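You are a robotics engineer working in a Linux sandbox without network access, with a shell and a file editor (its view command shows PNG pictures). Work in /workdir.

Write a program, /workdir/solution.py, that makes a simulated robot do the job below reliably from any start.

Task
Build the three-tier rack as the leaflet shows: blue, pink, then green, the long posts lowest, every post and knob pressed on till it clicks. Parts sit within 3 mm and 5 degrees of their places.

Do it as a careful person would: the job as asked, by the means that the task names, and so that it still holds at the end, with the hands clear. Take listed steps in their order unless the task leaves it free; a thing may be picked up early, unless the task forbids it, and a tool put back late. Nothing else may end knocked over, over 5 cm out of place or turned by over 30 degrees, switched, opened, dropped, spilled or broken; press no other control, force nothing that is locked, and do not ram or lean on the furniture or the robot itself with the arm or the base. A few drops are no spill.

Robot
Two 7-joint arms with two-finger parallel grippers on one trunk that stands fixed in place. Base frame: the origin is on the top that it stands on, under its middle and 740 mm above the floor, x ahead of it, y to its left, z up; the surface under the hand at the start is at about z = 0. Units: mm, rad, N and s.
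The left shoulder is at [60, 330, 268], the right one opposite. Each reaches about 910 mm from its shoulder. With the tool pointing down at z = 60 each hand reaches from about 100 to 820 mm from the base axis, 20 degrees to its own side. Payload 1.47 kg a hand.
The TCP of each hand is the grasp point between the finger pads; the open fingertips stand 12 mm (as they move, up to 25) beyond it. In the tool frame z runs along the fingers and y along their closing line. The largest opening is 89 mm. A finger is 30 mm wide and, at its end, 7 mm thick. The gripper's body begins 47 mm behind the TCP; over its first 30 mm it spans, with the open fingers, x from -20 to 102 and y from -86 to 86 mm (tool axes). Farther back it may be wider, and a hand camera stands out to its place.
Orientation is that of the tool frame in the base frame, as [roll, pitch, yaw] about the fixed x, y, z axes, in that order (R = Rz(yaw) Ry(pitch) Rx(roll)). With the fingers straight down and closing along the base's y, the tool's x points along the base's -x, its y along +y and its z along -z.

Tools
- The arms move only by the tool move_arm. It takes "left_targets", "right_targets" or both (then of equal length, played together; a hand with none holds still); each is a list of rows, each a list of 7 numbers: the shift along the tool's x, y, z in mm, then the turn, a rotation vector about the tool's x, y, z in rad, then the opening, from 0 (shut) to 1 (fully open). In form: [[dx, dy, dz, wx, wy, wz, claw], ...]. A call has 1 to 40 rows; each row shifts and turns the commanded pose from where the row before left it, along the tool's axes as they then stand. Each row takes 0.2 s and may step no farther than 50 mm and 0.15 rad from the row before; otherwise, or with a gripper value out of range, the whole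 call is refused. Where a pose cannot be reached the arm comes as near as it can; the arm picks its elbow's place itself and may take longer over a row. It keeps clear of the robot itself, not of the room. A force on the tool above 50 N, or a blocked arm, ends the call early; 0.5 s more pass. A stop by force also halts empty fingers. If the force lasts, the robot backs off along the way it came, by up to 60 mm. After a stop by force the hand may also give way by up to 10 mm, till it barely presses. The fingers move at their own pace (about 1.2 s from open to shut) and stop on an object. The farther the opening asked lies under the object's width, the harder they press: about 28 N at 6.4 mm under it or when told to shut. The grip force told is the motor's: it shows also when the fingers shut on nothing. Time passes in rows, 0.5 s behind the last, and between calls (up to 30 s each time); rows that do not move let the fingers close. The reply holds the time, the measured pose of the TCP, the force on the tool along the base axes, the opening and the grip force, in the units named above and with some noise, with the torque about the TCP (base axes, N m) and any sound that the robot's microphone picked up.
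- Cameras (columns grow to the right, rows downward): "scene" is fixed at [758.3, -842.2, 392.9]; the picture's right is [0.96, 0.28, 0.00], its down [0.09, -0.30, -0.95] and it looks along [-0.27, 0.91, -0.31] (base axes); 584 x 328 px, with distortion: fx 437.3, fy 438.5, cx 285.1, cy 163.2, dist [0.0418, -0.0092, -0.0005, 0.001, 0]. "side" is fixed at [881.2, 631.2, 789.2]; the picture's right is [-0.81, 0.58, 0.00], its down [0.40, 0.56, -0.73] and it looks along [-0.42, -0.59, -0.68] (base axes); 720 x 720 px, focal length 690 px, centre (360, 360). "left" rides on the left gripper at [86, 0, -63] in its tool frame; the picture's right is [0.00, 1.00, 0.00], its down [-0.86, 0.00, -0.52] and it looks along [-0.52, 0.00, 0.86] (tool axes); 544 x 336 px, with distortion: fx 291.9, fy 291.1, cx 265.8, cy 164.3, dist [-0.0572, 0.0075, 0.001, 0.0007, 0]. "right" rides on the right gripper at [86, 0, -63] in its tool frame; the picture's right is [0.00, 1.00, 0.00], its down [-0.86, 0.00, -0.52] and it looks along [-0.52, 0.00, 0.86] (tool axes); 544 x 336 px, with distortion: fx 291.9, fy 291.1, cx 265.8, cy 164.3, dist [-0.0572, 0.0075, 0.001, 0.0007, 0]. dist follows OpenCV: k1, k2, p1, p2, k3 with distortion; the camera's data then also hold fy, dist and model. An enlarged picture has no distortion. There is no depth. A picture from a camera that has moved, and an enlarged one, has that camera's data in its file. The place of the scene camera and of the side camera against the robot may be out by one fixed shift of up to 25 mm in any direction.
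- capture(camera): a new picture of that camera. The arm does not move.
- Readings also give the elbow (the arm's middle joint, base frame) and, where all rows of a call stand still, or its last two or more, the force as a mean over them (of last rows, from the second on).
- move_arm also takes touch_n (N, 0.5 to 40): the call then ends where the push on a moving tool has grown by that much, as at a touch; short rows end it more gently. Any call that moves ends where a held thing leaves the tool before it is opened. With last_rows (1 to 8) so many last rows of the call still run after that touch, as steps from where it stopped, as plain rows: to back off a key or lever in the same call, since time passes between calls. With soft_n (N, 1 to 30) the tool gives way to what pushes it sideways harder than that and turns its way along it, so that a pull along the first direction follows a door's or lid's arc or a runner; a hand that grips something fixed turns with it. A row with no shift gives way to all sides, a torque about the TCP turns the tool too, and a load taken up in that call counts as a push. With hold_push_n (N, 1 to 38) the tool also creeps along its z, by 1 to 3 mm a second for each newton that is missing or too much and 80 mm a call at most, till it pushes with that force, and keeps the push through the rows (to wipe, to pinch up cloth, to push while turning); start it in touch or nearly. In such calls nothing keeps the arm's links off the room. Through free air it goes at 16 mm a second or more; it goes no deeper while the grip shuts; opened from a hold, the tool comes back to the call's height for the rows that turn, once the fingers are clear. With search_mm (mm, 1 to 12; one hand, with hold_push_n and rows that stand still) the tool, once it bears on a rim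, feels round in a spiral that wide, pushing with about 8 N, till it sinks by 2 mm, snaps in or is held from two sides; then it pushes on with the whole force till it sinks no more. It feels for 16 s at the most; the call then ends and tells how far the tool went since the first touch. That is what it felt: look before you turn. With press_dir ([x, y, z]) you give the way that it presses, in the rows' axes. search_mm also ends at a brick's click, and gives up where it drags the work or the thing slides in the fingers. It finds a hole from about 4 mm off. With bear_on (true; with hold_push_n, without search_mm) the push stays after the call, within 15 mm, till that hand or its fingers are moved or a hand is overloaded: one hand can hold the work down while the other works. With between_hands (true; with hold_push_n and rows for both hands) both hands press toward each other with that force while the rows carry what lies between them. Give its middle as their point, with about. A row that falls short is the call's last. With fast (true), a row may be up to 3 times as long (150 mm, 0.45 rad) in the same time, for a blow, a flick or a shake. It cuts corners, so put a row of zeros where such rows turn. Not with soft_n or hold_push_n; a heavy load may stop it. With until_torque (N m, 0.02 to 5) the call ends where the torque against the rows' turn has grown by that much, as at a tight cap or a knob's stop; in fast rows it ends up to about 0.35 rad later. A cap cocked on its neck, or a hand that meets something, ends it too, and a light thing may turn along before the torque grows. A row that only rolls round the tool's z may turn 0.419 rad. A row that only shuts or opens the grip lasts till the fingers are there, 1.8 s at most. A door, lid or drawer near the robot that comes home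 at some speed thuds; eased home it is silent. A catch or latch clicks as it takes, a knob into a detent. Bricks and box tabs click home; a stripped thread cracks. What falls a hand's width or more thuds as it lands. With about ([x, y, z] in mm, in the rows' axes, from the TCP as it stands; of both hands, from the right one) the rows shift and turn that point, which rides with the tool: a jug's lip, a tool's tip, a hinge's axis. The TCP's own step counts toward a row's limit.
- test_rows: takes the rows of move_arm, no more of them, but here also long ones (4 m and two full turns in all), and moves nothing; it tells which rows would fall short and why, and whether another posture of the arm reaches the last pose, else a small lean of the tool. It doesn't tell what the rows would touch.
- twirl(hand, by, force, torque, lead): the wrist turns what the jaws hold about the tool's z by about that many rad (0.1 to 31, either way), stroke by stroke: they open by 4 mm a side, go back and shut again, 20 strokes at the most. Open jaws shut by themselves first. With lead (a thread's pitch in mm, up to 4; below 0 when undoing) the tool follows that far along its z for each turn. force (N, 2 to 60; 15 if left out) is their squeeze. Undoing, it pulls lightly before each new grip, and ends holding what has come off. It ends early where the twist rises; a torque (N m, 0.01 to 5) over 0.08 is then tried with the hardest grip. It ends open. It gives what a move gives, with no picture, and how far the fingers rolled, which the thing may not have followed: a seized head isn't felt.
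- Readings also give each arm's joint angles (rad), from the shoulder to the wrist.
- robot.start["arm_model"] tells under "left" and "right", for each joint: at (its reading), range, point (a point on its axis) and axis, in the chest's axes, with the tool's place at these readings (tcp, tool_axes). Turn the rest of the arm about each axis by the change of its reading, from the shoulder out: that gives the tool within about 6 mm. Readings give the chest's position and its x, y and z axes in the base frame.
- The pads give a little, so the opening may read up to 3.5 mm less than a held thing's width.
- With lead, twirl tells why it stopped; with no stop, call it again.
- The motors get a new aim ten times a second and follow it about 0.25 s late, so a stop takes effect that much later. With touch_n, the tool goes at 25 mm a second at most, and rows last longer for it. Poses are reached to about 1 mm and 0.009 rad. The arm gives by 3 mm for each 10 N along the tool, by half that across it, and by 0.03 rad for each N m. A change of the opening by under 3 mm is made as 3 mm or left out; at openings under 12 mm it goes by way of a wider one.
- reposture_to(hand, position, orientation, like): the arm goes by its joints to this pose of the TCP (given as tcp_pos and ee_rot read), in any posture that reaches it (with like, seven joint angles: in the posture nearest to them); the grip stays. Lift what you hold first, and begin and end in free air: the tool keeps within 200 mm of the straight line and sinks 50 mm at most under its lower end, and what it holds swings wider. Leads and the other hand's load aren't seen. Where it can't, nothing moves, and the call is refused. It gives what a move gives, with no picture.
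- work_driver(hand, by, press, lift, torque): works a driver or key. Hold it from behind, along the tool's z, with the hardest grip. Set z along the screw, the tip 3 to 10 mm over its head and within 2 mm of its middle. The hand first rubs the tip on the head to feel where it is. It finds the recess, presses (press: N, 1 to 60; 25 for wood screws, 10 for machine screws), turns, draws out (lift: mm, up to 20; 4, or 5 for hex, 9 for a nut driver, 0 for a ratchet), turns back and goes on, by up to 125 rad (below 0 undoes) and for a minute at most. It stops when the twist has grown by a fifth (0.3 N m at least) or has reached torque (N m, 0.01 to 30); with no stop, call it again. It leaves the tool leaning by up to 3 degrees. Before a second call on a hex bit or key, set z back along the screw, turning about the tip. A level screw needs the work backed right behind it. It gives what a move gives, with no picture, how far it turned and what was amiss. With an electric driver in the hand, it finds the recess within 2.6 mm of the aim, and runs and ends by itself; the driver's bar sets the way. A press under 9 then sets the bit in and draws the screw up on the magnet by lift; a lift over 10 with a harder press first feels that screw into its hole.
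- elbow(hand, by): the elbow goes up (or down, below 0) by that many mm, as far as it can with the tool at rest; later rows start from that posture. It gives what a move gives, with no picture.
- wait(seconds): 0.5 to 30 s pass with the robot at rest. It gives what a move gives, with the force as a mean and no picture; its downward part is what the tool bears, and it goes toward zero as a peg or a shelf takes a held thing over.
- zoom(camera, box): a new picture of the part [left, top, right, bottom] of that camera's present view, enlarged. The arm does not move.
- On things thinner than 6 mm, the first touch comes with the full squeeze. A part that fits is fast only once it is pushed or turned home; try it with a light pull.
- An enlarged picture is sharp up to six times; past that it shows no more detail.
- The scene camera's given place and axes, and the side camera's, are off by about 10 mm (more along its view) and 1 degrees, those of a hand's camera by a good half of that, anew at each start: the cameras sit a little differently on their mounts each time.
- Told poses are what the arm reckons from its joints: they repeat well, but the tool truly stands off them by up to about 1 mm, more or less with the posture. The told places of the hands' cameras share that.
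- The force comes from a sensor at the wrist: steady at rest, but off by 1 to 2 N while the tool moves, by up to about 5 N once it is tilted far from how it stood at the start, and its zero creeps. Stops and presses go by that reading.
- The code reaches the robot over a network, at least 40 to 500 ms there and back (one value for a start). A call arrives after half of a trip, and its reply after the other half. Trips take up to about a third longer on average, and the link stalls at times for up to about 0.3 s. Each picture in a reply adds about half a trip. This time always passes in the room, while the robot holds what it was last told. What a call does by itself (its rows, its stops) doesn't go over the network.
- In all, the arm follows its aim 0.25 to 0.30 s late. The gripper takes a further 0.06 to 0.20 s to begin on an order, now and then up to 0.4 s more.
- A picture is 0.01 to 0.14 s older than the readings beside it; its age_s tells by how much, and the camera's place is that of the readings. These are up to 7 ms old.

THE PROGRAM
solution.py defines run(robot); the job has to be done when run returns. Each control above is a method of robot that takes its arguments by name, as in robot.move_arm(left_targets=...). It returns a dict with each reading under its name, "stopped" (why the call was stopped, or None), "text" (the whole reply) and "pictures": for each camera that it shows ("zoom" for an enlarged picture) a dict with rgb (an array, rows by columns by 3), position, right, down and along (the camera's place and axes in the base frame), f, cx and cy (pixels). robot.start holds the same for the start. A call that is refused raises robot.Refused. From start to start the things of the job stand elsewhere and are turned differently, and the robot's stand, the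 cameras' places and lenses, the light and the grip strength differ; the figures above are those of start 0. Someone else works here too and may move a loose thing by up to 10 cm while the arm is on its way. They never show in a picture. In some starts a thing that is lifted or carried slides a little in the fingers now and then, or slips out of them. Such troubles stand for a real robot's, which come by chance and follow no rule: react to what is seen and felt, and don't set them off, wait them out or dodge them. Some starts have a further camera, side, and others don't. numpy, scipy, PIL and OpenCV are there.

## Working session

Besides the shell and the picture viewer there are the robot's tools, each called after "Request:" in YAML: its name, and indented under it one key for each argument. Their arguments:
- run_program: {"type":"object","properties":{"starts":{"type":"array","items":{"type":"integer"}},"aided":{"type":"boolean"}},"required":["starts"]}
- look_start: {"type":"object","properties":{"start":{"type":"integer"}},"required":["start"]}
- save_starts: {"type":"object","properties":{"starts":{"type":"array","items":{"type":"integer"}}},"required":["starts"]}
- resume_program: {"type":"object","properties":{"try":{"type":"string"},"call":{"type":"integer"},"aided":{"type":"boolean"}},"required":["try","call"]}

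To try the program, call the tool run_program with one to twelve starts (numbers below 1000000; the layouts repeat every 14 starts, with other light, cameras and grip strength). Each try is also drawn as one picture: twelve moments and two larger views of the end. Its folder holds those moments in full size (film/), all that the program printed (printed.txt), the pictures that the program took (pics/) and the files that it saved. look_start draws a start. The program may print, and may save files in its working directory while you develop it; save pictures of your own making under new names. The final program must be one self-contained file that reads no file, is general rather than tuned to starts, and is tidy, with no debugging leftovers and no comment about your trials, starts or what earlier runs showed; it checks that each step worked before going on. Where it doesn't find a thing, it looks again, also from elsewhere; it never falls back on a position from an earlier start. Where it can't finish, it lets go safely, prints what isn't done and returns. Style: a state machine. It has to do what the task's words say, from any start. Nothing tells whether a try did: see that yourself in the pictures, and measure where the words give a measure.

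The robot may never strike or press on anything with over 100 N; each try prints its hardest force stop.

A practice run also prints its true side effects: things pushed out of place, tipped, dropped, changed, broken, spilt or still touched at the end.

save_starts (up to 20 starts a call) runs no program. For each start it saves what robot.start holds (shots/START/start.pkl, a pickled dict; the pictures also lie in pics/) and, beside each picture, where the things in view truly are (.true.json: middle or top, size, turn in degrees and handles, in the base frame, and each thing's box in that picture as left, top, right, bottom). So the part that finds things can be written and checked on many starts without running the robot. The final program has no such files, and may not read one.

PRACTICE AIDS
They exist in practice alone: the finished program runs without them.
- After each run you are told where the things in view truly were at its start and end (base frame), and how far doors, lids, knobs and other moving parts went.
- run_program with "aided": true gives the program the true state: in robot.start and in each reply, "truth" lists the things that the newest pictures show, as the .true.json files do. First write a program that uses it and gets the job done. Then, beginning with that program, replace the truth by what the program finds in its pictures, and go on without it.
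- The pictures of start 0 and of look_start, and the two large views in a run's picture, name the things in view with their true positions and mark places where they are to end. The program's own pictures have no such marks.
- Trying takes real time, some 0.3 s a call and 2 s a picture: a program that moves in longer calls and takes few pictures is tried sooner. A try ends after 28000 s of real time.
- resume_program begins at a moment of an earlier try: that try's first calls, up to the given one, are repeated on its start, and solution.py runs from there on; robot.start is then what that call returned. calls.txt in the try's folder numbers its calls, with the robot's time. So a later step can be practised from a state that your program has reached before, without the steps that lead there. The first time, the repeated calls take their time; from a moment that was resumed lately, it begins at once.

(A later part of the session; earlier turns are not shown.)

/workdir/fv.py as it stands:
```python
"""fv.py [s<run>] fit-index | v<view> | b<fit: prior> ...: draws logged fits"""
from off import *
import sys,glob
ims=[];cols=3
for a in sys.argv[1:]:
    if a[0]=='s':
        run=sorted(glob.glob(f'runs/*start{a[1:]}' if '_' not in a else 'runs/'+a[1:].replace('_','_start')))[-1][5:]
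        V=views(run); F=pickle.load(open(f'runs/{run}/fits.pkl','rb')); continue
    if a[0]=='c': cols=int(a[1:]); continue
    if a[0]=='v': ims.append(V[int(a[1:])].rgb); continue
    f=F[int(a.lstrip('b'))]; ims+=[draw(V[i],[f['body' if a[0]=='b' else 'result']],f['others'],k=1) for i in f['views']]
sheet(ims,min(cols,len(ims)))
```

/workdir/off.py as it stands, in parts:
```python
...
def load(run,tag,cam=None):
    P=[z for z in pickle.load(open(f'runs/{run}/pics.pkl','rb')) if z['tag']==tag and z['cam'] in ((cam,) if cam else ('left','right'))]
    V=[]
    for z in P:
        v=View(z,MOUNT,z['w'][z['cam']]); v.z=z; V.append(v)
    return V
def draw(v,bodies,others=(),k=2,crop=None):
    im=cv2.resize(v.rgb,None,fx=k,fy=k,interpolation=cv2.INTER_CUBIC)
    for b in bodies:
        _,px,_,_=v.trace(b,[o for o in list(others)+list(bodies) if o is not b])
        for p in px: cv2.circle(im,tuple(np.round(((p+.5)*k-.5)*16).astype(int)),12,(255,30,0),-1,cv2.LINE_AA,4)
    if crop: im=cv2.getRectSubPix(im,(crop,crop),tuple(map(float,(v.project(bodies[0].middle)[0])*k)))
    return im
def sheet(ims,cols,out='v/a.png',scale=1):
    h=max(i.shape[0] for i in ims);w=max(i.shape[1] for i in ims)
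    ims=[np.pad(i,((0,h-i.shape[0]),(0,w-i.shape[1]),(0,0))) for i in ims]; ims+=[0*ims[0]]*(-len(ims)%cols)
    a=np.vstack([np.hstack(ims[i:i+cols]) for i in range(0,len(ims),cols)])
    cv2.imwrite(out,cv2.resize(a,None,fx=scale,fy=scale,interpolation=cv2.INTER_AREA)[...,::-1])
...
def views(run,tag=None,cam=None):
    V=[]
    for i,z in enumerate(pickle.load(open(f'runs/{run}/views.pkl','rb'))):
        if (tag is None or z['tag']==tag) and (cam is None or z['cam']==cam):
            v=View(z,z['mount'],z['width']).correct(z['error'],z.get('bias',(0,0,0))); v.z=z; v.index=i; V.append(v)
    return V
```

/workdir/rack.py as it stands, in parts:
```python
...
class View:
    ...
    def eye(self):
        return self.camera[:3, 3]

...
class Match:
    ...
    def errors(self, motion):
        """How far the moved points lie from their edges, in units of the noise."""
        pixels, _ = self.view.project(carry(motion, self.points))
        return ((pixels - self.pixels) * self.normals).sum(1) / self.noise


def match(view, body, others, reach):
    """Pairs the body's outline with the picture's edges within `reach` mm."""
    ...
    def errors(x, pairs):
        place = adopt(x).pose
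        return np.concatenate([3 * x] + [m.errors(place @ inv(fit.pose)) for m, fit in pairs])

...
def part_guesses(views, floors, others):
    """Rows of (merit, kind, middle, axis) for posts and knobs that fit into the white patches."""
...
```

```bash
cd /workdir && cat > stock.py <<'EOF'
"""compare each stock with the truth"""
import pickle,glob,sys,re,numpy as np
for d in sorted(glob.glob(f'runs/{sys.argv[1]}*')):
    Z=pickle.load(open(d+'/views.pkl','rb')); last=[]
    for l in open(d+'/log.txt'):
        if l.startswith(' view') and 'look_around' in l: last=(last+[int(l.split()[1])])[-10:]
        if l.startswith('stock'):
            S=eval(l[l.index('[('):]) if '[(' in l else []; T={}
            for i in last:
                for t in Z[i]['truth'] or []:
                    if 'post' in t['name'] or 'knob' in t['name'] or 'rack tier' in t['name']:
                        if not any(k[0]==t['name'] and np.linalg.norm(np.subtract(k[1],t['centre']))<4 for k in T): T[t['name'],tuple(t['centre'])]=t
            out=[]
            for n,c,a in S:
                if n in('peg','leaflet'): continue
                m=[k for k in T if n in k[0] and np.linalg.norm(np.subtract(k[1],c))<8]
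                if m: T.pop(m[0])
                else: out.append(('ghost',n,c,a))
            out+=[('missed',*k) for k in T if 'blue' not in k[0] and k[1][2] not in(78,126,164,202,221)]
            if 'leaflet' not in l: out.append('no leaflet')
            print(d[-3:],'v',last[0],l[:l.index('[')],*out)
EOF
python3 stock.py 011; python3 lg.py 56 0 4;  python3 lg.py 56 1 4; python3 lg.py 60 2 4
```

```text
t56 v 0 stock 0 set() set() 
t56 v 56 stock 1 set() set() 
t56 v 77 stock 1 {2, 3} {2, 3} 
t57 v 0 stock 0 set() set() 
t58 v 0 stock 0 set() set() 
t58 v 30 stock 0 {1, 2} {1, 2} 
t58 v 45 stock 0 {0, 1, 2} {0, 1, 2} 
t58 v 56 stock 0 {0, 1, 2} {0, 1, 2} 
t58 v 67 stock 0 {0, 1, 2} {0, 1, 2} 
t59 v 0 stock 0 set() set() 
t59 v 66 stock 1 {2, 3} {2, 3}  ('missed', 'rack knob', (492.0, 218.0, 23.0))
t59 v 83 stock 1 {0, 2, 3} {0, 2, 3} 
t59 v 95 stock 1 {0, 2, 3} {0, 2, 3} 
t59 v 106 stock 1 {0, 2, 3} {0, 2, 3} 
t60 v 0 stock 0 set() set() 
t60 v 66 stock 1 {0, 2, 3} {0, 2, 3} 
t60 v 77 stock 1 {0, 2, 3} {0, 2, 3} 
t60 v 88 stock 1 {0, 2, 3} {0, 2, 3}  ('missed', 'rack knob', (550.0, -113.0, 23.0)) ('missed', 'rack knob', (408.0, -154.0, 23.0)) ('missed', 'rack knob', (496.0, -186.0, 23.0)) ('missed', 'rack knob', (513.0, 282.0, 23.0))
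t60 v 115 stock 2 {2, 3} set()  ('missed', 'rack knob', (550.0, -113.0, 23.0)) ('missed', 'rack knob', (513.0, 282.0, 23.0))
t61 v 0 stock 0 set() set() 
t61 v 42 stock 0 {0, 1, 2} {0, 1, 2} 
t61 v 52 stock 0 {0, 1, 2} {0, 1, 2} 
t61 v 62 stock 0 {0, 1, 2} {0, 1, 2} 
t61 v 72 stock 0 {0, 1, 2} {0, 1, 2} 
t62 v 0 stock 0 set() set() 
t62 v 103 stock 2 {0, 3} {0, 3}  ('missed', 'rack knob', (429.0, 28.0, 197.0))
t62 v 119 stock 2 {0, 2, 3} {0, 2, 3}  ('missed', 'rack knob', (430.0, 27.0, 197.0))
t62 v 129 stock 2 {0, 2, 3} {0, 2, 3}  ('missed', 'rack knob', (430.0, 27.0, 197.0))
t62 v 139 stock 2 {0, 2, 3} {0, 2, 3}  ('missed', 'rack knob', (430.0, 27.0, 197.0))
t64 v 0 stock 0 set() set() 
t64 v 38 stock 0 {0, 1, 2, 3} {0, 1, 2, 3} 
t64 v 98 stock 2 {2, 3} set()  ('missed', 'rack knob', (520.0, 46.0, 23.0)) ('missed', 'rack knob', (580.0, 89.0, 23.0))
t64 v 108 stock 2 set() set() 
t65 v 0 stock 0 set() set() 
t65 v 61 stock 1 {0, 3} {0, 3} 
t66 v 0 stock 0 set() set() 
t66 v 95 stock 2 {0, 1, 2, 3} {0, 1, 2}  ('missed', 'rack knob', (374.0, 217.0, 23.0))
t66 v 105 stock 2 {0, 1, 2} {0, 1, 2} 
t66 v 119 stock 2 {0, 1, 2} {0, 1, 2} 
t66 v 133 stock 2 {0, 1, 2, 3} {0, 1, 2}  ('missed', 'rack knob', (473.0, 90.0, 226.0))
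t67 v 0 stock 0 set() set() 
t67 v 56 stock 1 {1} {1} 
t67 v 73 stock 1 {1, 2} {1, 2} 
t67 v 85 stock 1 {1, 2} {1, 2} 
t67 v 97 stock 1 {1, 2} {1, 2}  ('missed', 'rack knob', (514.0, -51.0, 23.0))
t68 v 0 stock 0 set() set() 
t68 v 101 stock 2 {0, 1, 2} {0, 1, 2} 
t68 v 113 stock 2 {0, 1, 2} {0, 1, 2} 
t68 v 132 stock 2 {0, 1, 2} {0, 1, 2} 
--- runs/011_start56
 t329.3 r travel<park 17 [471.8 -469.6 317.7] [-3.14 0.0 0.00] F [0.4 -0.1 0.0] w 88.7 0.1 
 t332.1 l travel<pick 11 [496.7 264.8 93.1] [3.13 -0.00 -0.71] F [-0.4 0.0 0.4] w 34.0 0.0 
 fit44 fit_part<pick short post [55] s 0.04 foot [493.77 270.59 22.61] d [-3.05 7.05 0.01] turn [0.02 0.03 18.28] axis [-92.12 38.92 -0.45]
 fit45 fit_part<pick short post [55] s 0.03 foot [448.81 288.31 22.38] d [-10.38 -8.15 0.04] turn [0.02 0.02 15.78] axis [90.33 -42.9 0.46]
!! TROUBLE the short post is not where it was
--- runs/011_start56
== PICK ('left' 'short post' ([543.31 117.11 20.59]) 'merit 11.5' 34.0 'HAND_OVER')
 t484.7 l travel<pick 19 [542.5 117.7 95.4] [3.14 0.17 0.08] F [-0.3 0.5 0.0] w 33.7 0.1 
 fit68 fit_part<pick short post [76] s 0.58 foot [540.05 115.68 20.55] d [-3.26 -1.43 -0.03] turn [-0.06 0.75 -0.5] axis [-99.7 -7.56 1.39]
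 fit69 fit_part<pick short post [76] s 0.58 foot [489.38 112.1 21.03] d [-4.11 -0.8 0.4] turn [-0.02 0.25 0.03] axis [99.64 8.49 -0.52]
!! TROUBLE the short post is not where it was
--- runs/011_start60
== PICK ('left' 'short post' ([467.12 138.84 21.85]) 'merit 0.3' 34.0 'HAND_OVER')
 t694.0 l travel<pick 13 [480.1 142.5 102.4] [-3.14 0.34 0.33] F [-0.4 -0.1 0.0] w 34.0 0.1 
 fit76 fit_part<pick short post [87] s 0.10 foot [474.31 147.97 21.73] d [7.19 9.13 -0.12] turn [-0.03 0.09 5.71] axis [-90.72 -42.04 -1.51]
 fit77 fit_part<pick short post [87] s 0.08 foot [421.68 117.95 21.05] d [1.78 -4.49 0.03] turn [-0.02 0.05 1.93] axis [93.3 35.96 1.58]
!! TROUBLE the short post is not where it was
```

```bash
cd /workdir && python3 fv.py s56 68 s60 v88 v90 v94 v96 v117 s62 v105 v106 v107; python3 lg.py 56 t329 22 | grep -v "creep\|press" | tail -14
```

```text
 t302.9 l feel<lower_onto 10 [467.4 43.9 145.3] [-3.14 -0.00 1.57] F [-0.2 0.2 -0.8] w 2.7 25.2 STOP6 touch
LOWER pink 7.2 off [0.11 0.15 7.19] F [-0.2 0.2 -0.8]
 t304.3 l go<fit_tier 4 [467.3 44.0 165.7] [-3.14 -0.00 1.57] F [-0.4 0.1 -0.6] w 2.7 25.4 
 t305.6 l travel<fit_tier 3 [467.1 44.1 173.6] [-3.14 -0.00 1.57] F [-0.1 0.3 -0.5] w 2.7 24.8 
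 fit41 see_tier<fit_tier pink [49] s 0.89 foot [409.72 41.94 143.21] d [0.06 -0.06 0.27] turn [0.05 -0.01 -0.03] axis [-0.41 0.48 100.]
 fit42 see_tier<fit_tier pink [50 51 52 53] s 0.88 foot [409.84 42.04 130.28] d [0.02 0.1 -0.13] turn [-0.04 -0.01 0.02] axis [-0.42 0.55 100.]
 t314.9 l feel<lower_onto 10 [467.1 43.7 137.2] [-3.14 -0.00 1.57] F [-0.3 0.8 0.7] w 2.7 25.5 STOP10 touch
LOWER pink -0.8 off [-0.1 -0.49 -0.77] F [-0.3 0.8 0.7]
 t319.3 l grip<release<fit_tier 1 [466.9 43.9 135.4] [-3.14 -0.00 1.57] F [-0.3 0.0 0.3] w 20.1 0.0 
 t320.9 l go<fit_tier 5 [466.5 44.5 190.7] [-3.14 -0.00 1.57] F [-0.1 0.2 0.3] w 20.1 0.1 
 t324.9 l travel<park 17 [469.8 471.3 318.0] [3.13 -0.00 0.00] F [-0.4 0.1 0.5] w 20.1 0.0 
 fit43 fit_tier pink [54] s 0.86 foot [409.4 41.01 107.35] d [-0.46 -0.64 -0.1] turn [-0.3 0.07 0.15] axis [0.11 0.52 100.]
== PICK ('left' 'short post' ([496.82 263.54 22.6]) 'merit 17.4' 34.0 'HAND_OVER')
 t329.3 r travel<park 17 [471.8 -469.6 317.7] [-3.14 0.0 0.00] F [0.4 -0.1 0.0] w 88.7 0.1 
```

View /workdir/v/a.png

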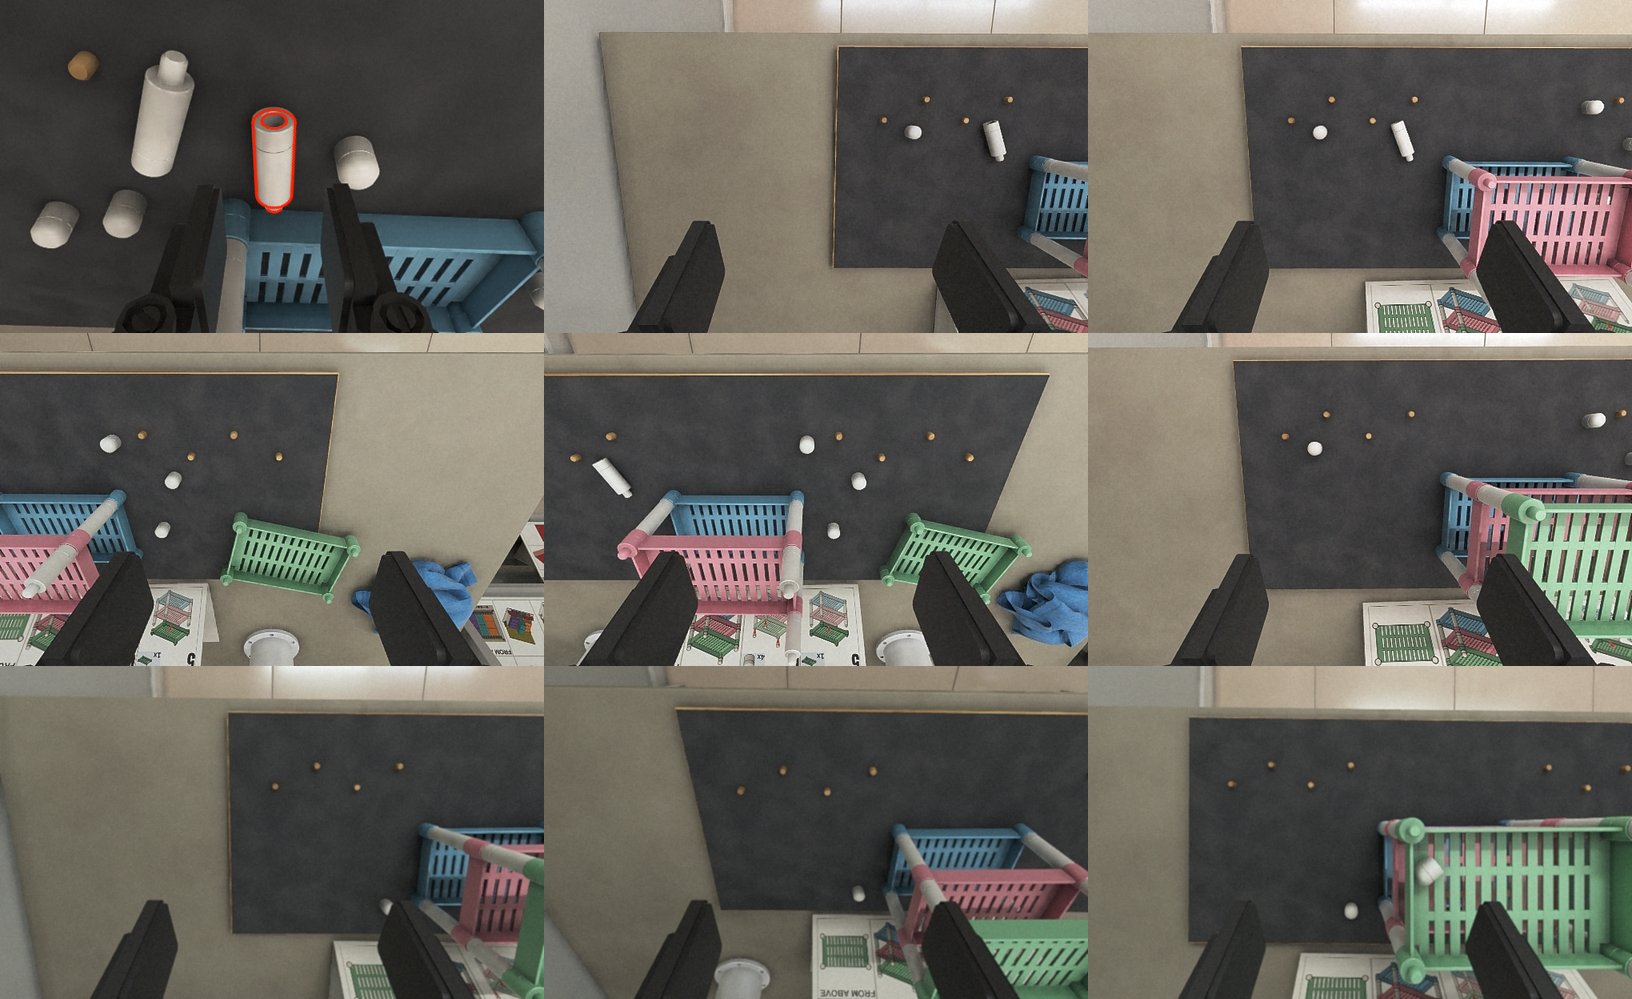

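```bash
cd /workdir && grep -n "track_rack\|find_tier<take_stock blue\|TROUBLE" runs/011_start58/log.txt | sed -e 's/ d \[.*//' -e 's/  */ /g' | awk 'NR>8' | head -14; cat > t9.py <<'EOF'
from off import *
import rack,sys
V=views('011_start60')[88:98]; F=pickle.load(open('runs/011_start60/fits.pkl','rb'))
f=[f for f in F if f['who'].startswith('find_tier') and f['body'].name=='green' and 88<=f['views'][0]<98][0]
known=f['others']+[f['result']]
G=part_guesses(V,{0,12,111},known); print(len(G))
for k in range(3):
    g=G[G[:,1]==k]; print(k,len(g),np.unique((g[:,2:5]/[50,100,30]).round()*[50,100,30],axis=0).astype(int).tolist())
V=views('011_start56'); F=pickle.load(open('runs/011_start56/fits.pkl','rb')); f=F[68]
print([t for t in V[76].z['truth'] if 'short' in t['name']])
m=match(V[76],f['result'],f['others'],.7); print(m.errors(np.eye(4)).round(0)[::4])
sheet([draw(V[76],[f['result']],k=4,crop=560)],1)
EOF
python3 t9.py
```

```text
187: fit23 find_tier<take_stock blue [33, 39, 34] s 0.75 foot [441.42 3.78 12.3 ]
206: fit30 track_rack<aim_part rack [41] s 0.93 foot [441.89 4.27 12. ]
209: fit32 track_rack<aim_part rack [42] s 0.97 foot [441.87 4.4 12. ]
224: fit33 track_rack<fit_part rack [43] s 0.93 foot [441.53 4.37 12.02]
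241:!! TROUBLE the right arm does not get to its goal
279: fit35 find_tier<take_stock blue [48, 54, 49] s 0.69 foot [441.21 4.03 12.87]
300:!! TROUBLE the right arm does not get to its goal
338: fit40 find_tier<take_stock blue [59, 65, 60] s 0.73 foot [440.84 4.17 12.45]
359:!! TROUBLE the right arm does not get to its goal
397: fit45 find_tier<take_stock blue [70, 76, 71] s 0.72 foot [441.08 4.29 13.09]
418:!! TROUBLE the right arm does not get to its goal
12059
0 1722 [[250, -200, 30], [250, -200, 60], [250, -200, 120], [250, -100, 30], [250, -100, 60], [250, -100, 120], [250, 0, 120], [250, 100, 120], [250, 200, 120], [300, -200, 30], [300, -200, 60], [300, 0, 120]]
1 8424 [[250, -200, 30], [250, -200, 120], [250, -100, 30], [250, -100, 120], [250, 0, 120], [250, 100, 30], [250, 100, 120], [250, 200, 30], [250, 200, 120], [300, -500, 0], [300, -500, 30], [300, -200, 30], [300, -200, 120], [300, 0, 120], [300, 100, 120], [350, 100, 120], [500, 200, 0], [500, 200, 30]]
2 1913 [[150, -300, 30], [250, -500, 0], [250, -200, 30], [250, -200, 120], [250, -100, 30], [250, -100, 120], [250, 0, 120], [250, 100, 120], [250, 200, 120], [300, -500, 0], [300, -500, 30], [300, -200, 30], [300, -200, 120], [300, -100, 120], [300, 0, 120], [300, 100, 120], [300, 200, 120], [350, -500, 30], [350, -200, 120], [350, 100, 120], [400, -200, 0], [400, -200, 30], [400, -100, 0], [400, -100, 30], [400, 100, 120], [500, -200, 0], [500, -200, 30], [500, 100, 30], [500, 200, 0], [500, 200, 30], [500, 300, 0], [500, 300, 30], [550, -100, 0], [550, -100, 30]]
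[{'name': 'short post', 'centre': [541.0, 165.0, 22.0], 'size': [19.0, 19.0, 60.0], 'yaw': -107.0, 'tilt': 90, 'foot_top_z': [10.0, 33.0]}, {'name': 'short post', 'centre': [353.0, 135.0, 164.0], 'size': [19.0, 19.0, 60.0], 'yaw': -177.0, 'tilt': 0, 'foot_top_z': [134.0, 194.0]}, {'name': 'short post', 'centre': [353.0, -49.0, 164.0], 'size': [19.0, 19.0, 60.0], 'yaw': 29.0, 'tilt': 0, 'foot_top_z': [134.0, 194.0]}, {'name': 'short post', 'centre': [513.0, 115.0, 22.0], 'size': [19.0, 19.0, 60.0], 'yaw': -86.0, 'tilt': 90, 'foot_top_z': [11.0, 32.0]}]
[-0. -0.  2.  3.  2.  1. -0. -0. -0.  3. -4.  3.  2. -2. -0. -4.  5.  3.  3.  3.  3.  3.  3.  2.  2.  2.  2.  2. -0. -0. -0. -1. -0. -0. -0. -1. -0. -0. -0. -1. -0. -0. -2. -1. -2. -2.  0. -0. -0.]
```

View /workdir/v/a.png

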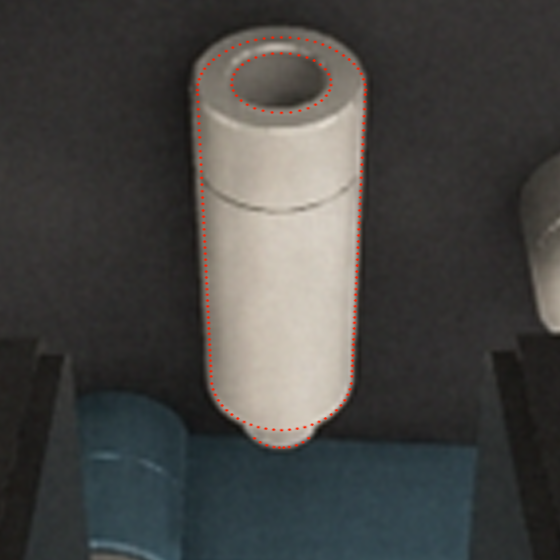

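```bash
cd /workdir && python3 - <<'EOF'
import pickle
Z=pickle.load(open('runs/011_start58/views.pkl','rb'))
for i in range(25,35): print(i,Z[i]['tag'],[(t['name'][:6],t['centre']) for t in Z[i]['truth'] if 'blue rack' in t['name'] or ('knob' in t['name'] and t['centre'][1]<-60)])
EOF
python3 lg.py 58 0 0 12 | cut -c1-250; ls runs/011_start58/film
```

```text
25 pick [('rack k', [391.0, -84.0, 23.0]), ('blue r', [410.0, 45.0, 30.0])]
26 aim_part [('rack k', [391.0, -84.0, 23.0]), ('blue r', [410.0, 45.0, 30.0])]
27 aim_part [('rack k', [391.0, -84.0, 23.0]), ('blue r', [410.0, 45.0, 30.0])]
28 fit_part [('rack k', [391.0, -84.0, 23.0]), ('blue r', [411.0, 44.0, 30.0])]
29 pick [('rack k', [391.0, -84.0, 23.0]), ('blue r', [411.0, 44.0, 30.0])]
30 look_around [('rack k', [405.0, -103.0, 23.0])]
31 look_around [('rack k', [405.0, -103.0, 23.0])]
32 look_around [('rack k', [405.0, -103.0, 23.0])]
33 look_around [('rack k', [405.0, -103.0, 23.0]), ('blue r', [441.0, 4.0, 30.0])]
34 look_around [('rack k', [405.0, -103.0, 23.0]), ('blue r', [441.0, 4.0, 30.0])]
--- runs/011_start58
!! TROUBLE the right arm does not get to its goal
== RECOVER 
 t194.6 r go<free_hands 4 [365.3 126.7 219.3] [-3.13 -0.01 1.28] F [0.0 0.1 -0.5] w 18.8 28.2 
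 t195.5 r travel<put_down 20 [365.6 126.8 224.7] [-3.13 -0.01 1.28] F [0.1 0.2 -0.3] w 18.8 27.7 {'right hand out of reach approached as far as the arm can': 'row 1 (row 1: joint 1 at its end (1 is at the shoulder); short by 7.0 m
 t196.6 r rest<travel<put_down 0 [365.8 126.7 224.5] [-3.13 -0.01 1.28] F [0.1 0.4 -0.1] w 18.8 27.4 
 t199.9 r travel<put_down 13 [559.5 -226.5 111.5] [-3.14 -0.00 1.30] F [0.3 0.2 -0.4] w 18.8 28.2 
 t202.2 r feel<put_down<free_hands 10 [560.0 -225.8 93.1] [-3.14 -0.00 1.30] F [0.1 0.2 0.2] w 18.8 28.2 STOP9 touch
 t203.5 r grip<release<put_down 1 [559.9 -226.0 92.8] [-3.14 -0.00 1.30] F [0.0 0.2 -0.4] w 28.4 0.0 
 t205.1 r go<put_down 5 [559.3 -225.9 131.8] [-3.14 -0.00 1.30] F [-0.2 0.6 -0.6] w 28.4 0.1 
 t208.7 r travel<park 15 [467.8 -469.9 320.0] [-3.14 -0.00 -0.00] F [0.1 0.1 -0.5] w 28.4 0.0 
== SURVEY 
 t210.3 l go<look_around 5 [482.2 484.5 326.0] [3.13 -0.34 0.00] F [0.1 -0.2 -0.1] w 88.8 0.1 
 t212.3 l go<look_around 6 [585.5 373.1 300.9] [3.13 -0.00 0.0] F [-0.1 0.3 -0.3] w 88.8 0.1 
00_0s.png
01_28s.png
02_56s.png
03_77s.png
04_117s.png
05_147s.png
06_184s.png
07_229s.png
08_300s.png
09_361s.png
10_445s.png
11_545s.png
```

```bash
cd /workdir && mkdir -p old && cp -r src old/src_v1 && grep -h " r follow<travel<park" runs/011_start57/log.txt runs/011_start65/log.txt | grep -o "q \[.*\] e" | sort | uniq -c | sort -rn | head -5; grep -h " l follow<travel<park" runs/011_start62/log.txt | grep -o "q \[.*\] e" | head -3; grep -h "rose above\|above 50\|force stop\|stopped in row [0-9]* ([a-z]* hand): the force on the tool [^c]" runs/011*/log.txt | cut -c1-150,260-420 | head; grep -h "travel<hand_over" runs/011*/log.txt | grep -o "\] \[[-0-9., ]*\] F" | awk -F, '{printf "%.1f\n",$2}' | sort | uniq -c | tr '\n' ' '; grep -h "^LOWER" runs/011*/log.txt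 | sed 's/ post//' | awk '{h[$2]=h[$2]" "$3} END{for(k in h) print k,h[k]}'; grep -h -B1 snap runs/011*/log.txt | grep -v "snap\|^--" | grep -o "F \[[^]]*\]" | awk -F, '{printf "%d\n",$3/4}' | sort -n | uniq -c | awk '{printf "%d-:%d ",$2*4,$1}'
```

```text
      3 q [0.0, -0.2, -0.3, 2.0, -0.1, 1.3, -0.3] e
      2 q [0.4, -0.2, -0.7, 2.0, -0.1, 1.4, -0.2] e
      2 q [0.1, -0.2, -0.4, 2.0, -0.1, 1.4, -0.3] e
      2 q [0.1, -0.2, -0.4, 2.0, -0.1, 1.3, -0.3] e
      1 q [0.6, -0.2, -0.8, 1.9, -0.2, 1.4, -0.2] e
q [-0.0, -0.2, -0.3, 1.9, -0.0, 1.4, -0.3] e
q [0.2, -0.2, -0.5, 1.9, -0.1, 1.4, -0.3] e
q [0.3, -0.2, -0.6, 1.9, -0.1, 1.4, -0.2] e
 t450.9 l grip<free_hands<recover 1  [414.3, 251.6, 51.2] [3.14, -0.361, -0.606] F [-0.3, 0.7, 5.9] w 12.5 0.2 q [1.4, -0.2, -1.3, 2.9, -0.1, -0.0, -0adings are from after the stop); the commanded pose is now the measured one', 'stops so far': '1, the hardest at 50 N', 'stopped in row 1 (left hand)': 'the forc
 t1118.3 l press<tamp<g 2  [466.7, 88.3, 261.0] [-3.133, -0.004, -1.3] F [-0.3, 0.5, -0.1] w 3.8 1.2 q [2.5, -1.2, -1.2, 1.9, -1.1, 1.8, 0.0] e 385.0 rom after the stop); the commanded pose is now the measured one', 'stops so far': '1, the hardest at 50 N', 'stopped in row 2 (left hand)': 'the force on the too
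     25 -0.0       5 -0.4       2 -0.5       2 -0.6      22 -0.8       2 -1.0      24 0.0       1 0.3       1 0.6      10 0.8       1 0.9       1 1.1 pink  7.2 -0.8 0.4 -0.3 -0.1 -0.3 0.2 -0.7 0.2 -0.1 -0.2
short  1.9 2.9 1.8 1.2 1.7 1.1 -0.9 1.7 1.1 1.2 1.5 1.4 1.4 1.5 1.1 1.8 0.6 1.1 0.3 1.7 0.8 1.1 0.5 1.6 0.9 1.6 0.4 1.1 0.9 1.1 7.2 1.5 1.6 0.7 1.2 1.6 1.0 0.6
long  1.7 1.8 1.7 0.6 2.1 2.1 2.1 -0.0 1.8 2.1 1.2 1.9 1.6 1.3 9.8 6.7 1.5 1.6 1.8 1.5 1.0 11.7 2.0 1.8 1.9 6.7 4.9 1.9 1.9 1.6 0.6 2.0 1.7 2.2 0.6 1.8 1.8 1.9 0.2 1.7 1.6 1.9 1.0 1.6 1.3 1.7 0.2 1.7 1.6 8.6 1.1 0.7
knob  1.5 1.0 0.6 1.2 1.3 1.2 7.6 7.7 0.5 7.6 0.7 1.6 7.6 0.9 7.8 1.7 1.1 -0.1 1.9 1.5 1.5 0.6 1.2 1.4 7.4 4.5 0.7 0.9 0.9 6.1 7.2 7.8 8.2 8.8 8.8 1.6
green  -0.6 -0.1 -0.4 7.9 -0.3 -1.0 -0.3 0.1 0.1
4-:10 8-:12 12-:31 16-:23 20-:21 24-:7 28-:1 
```

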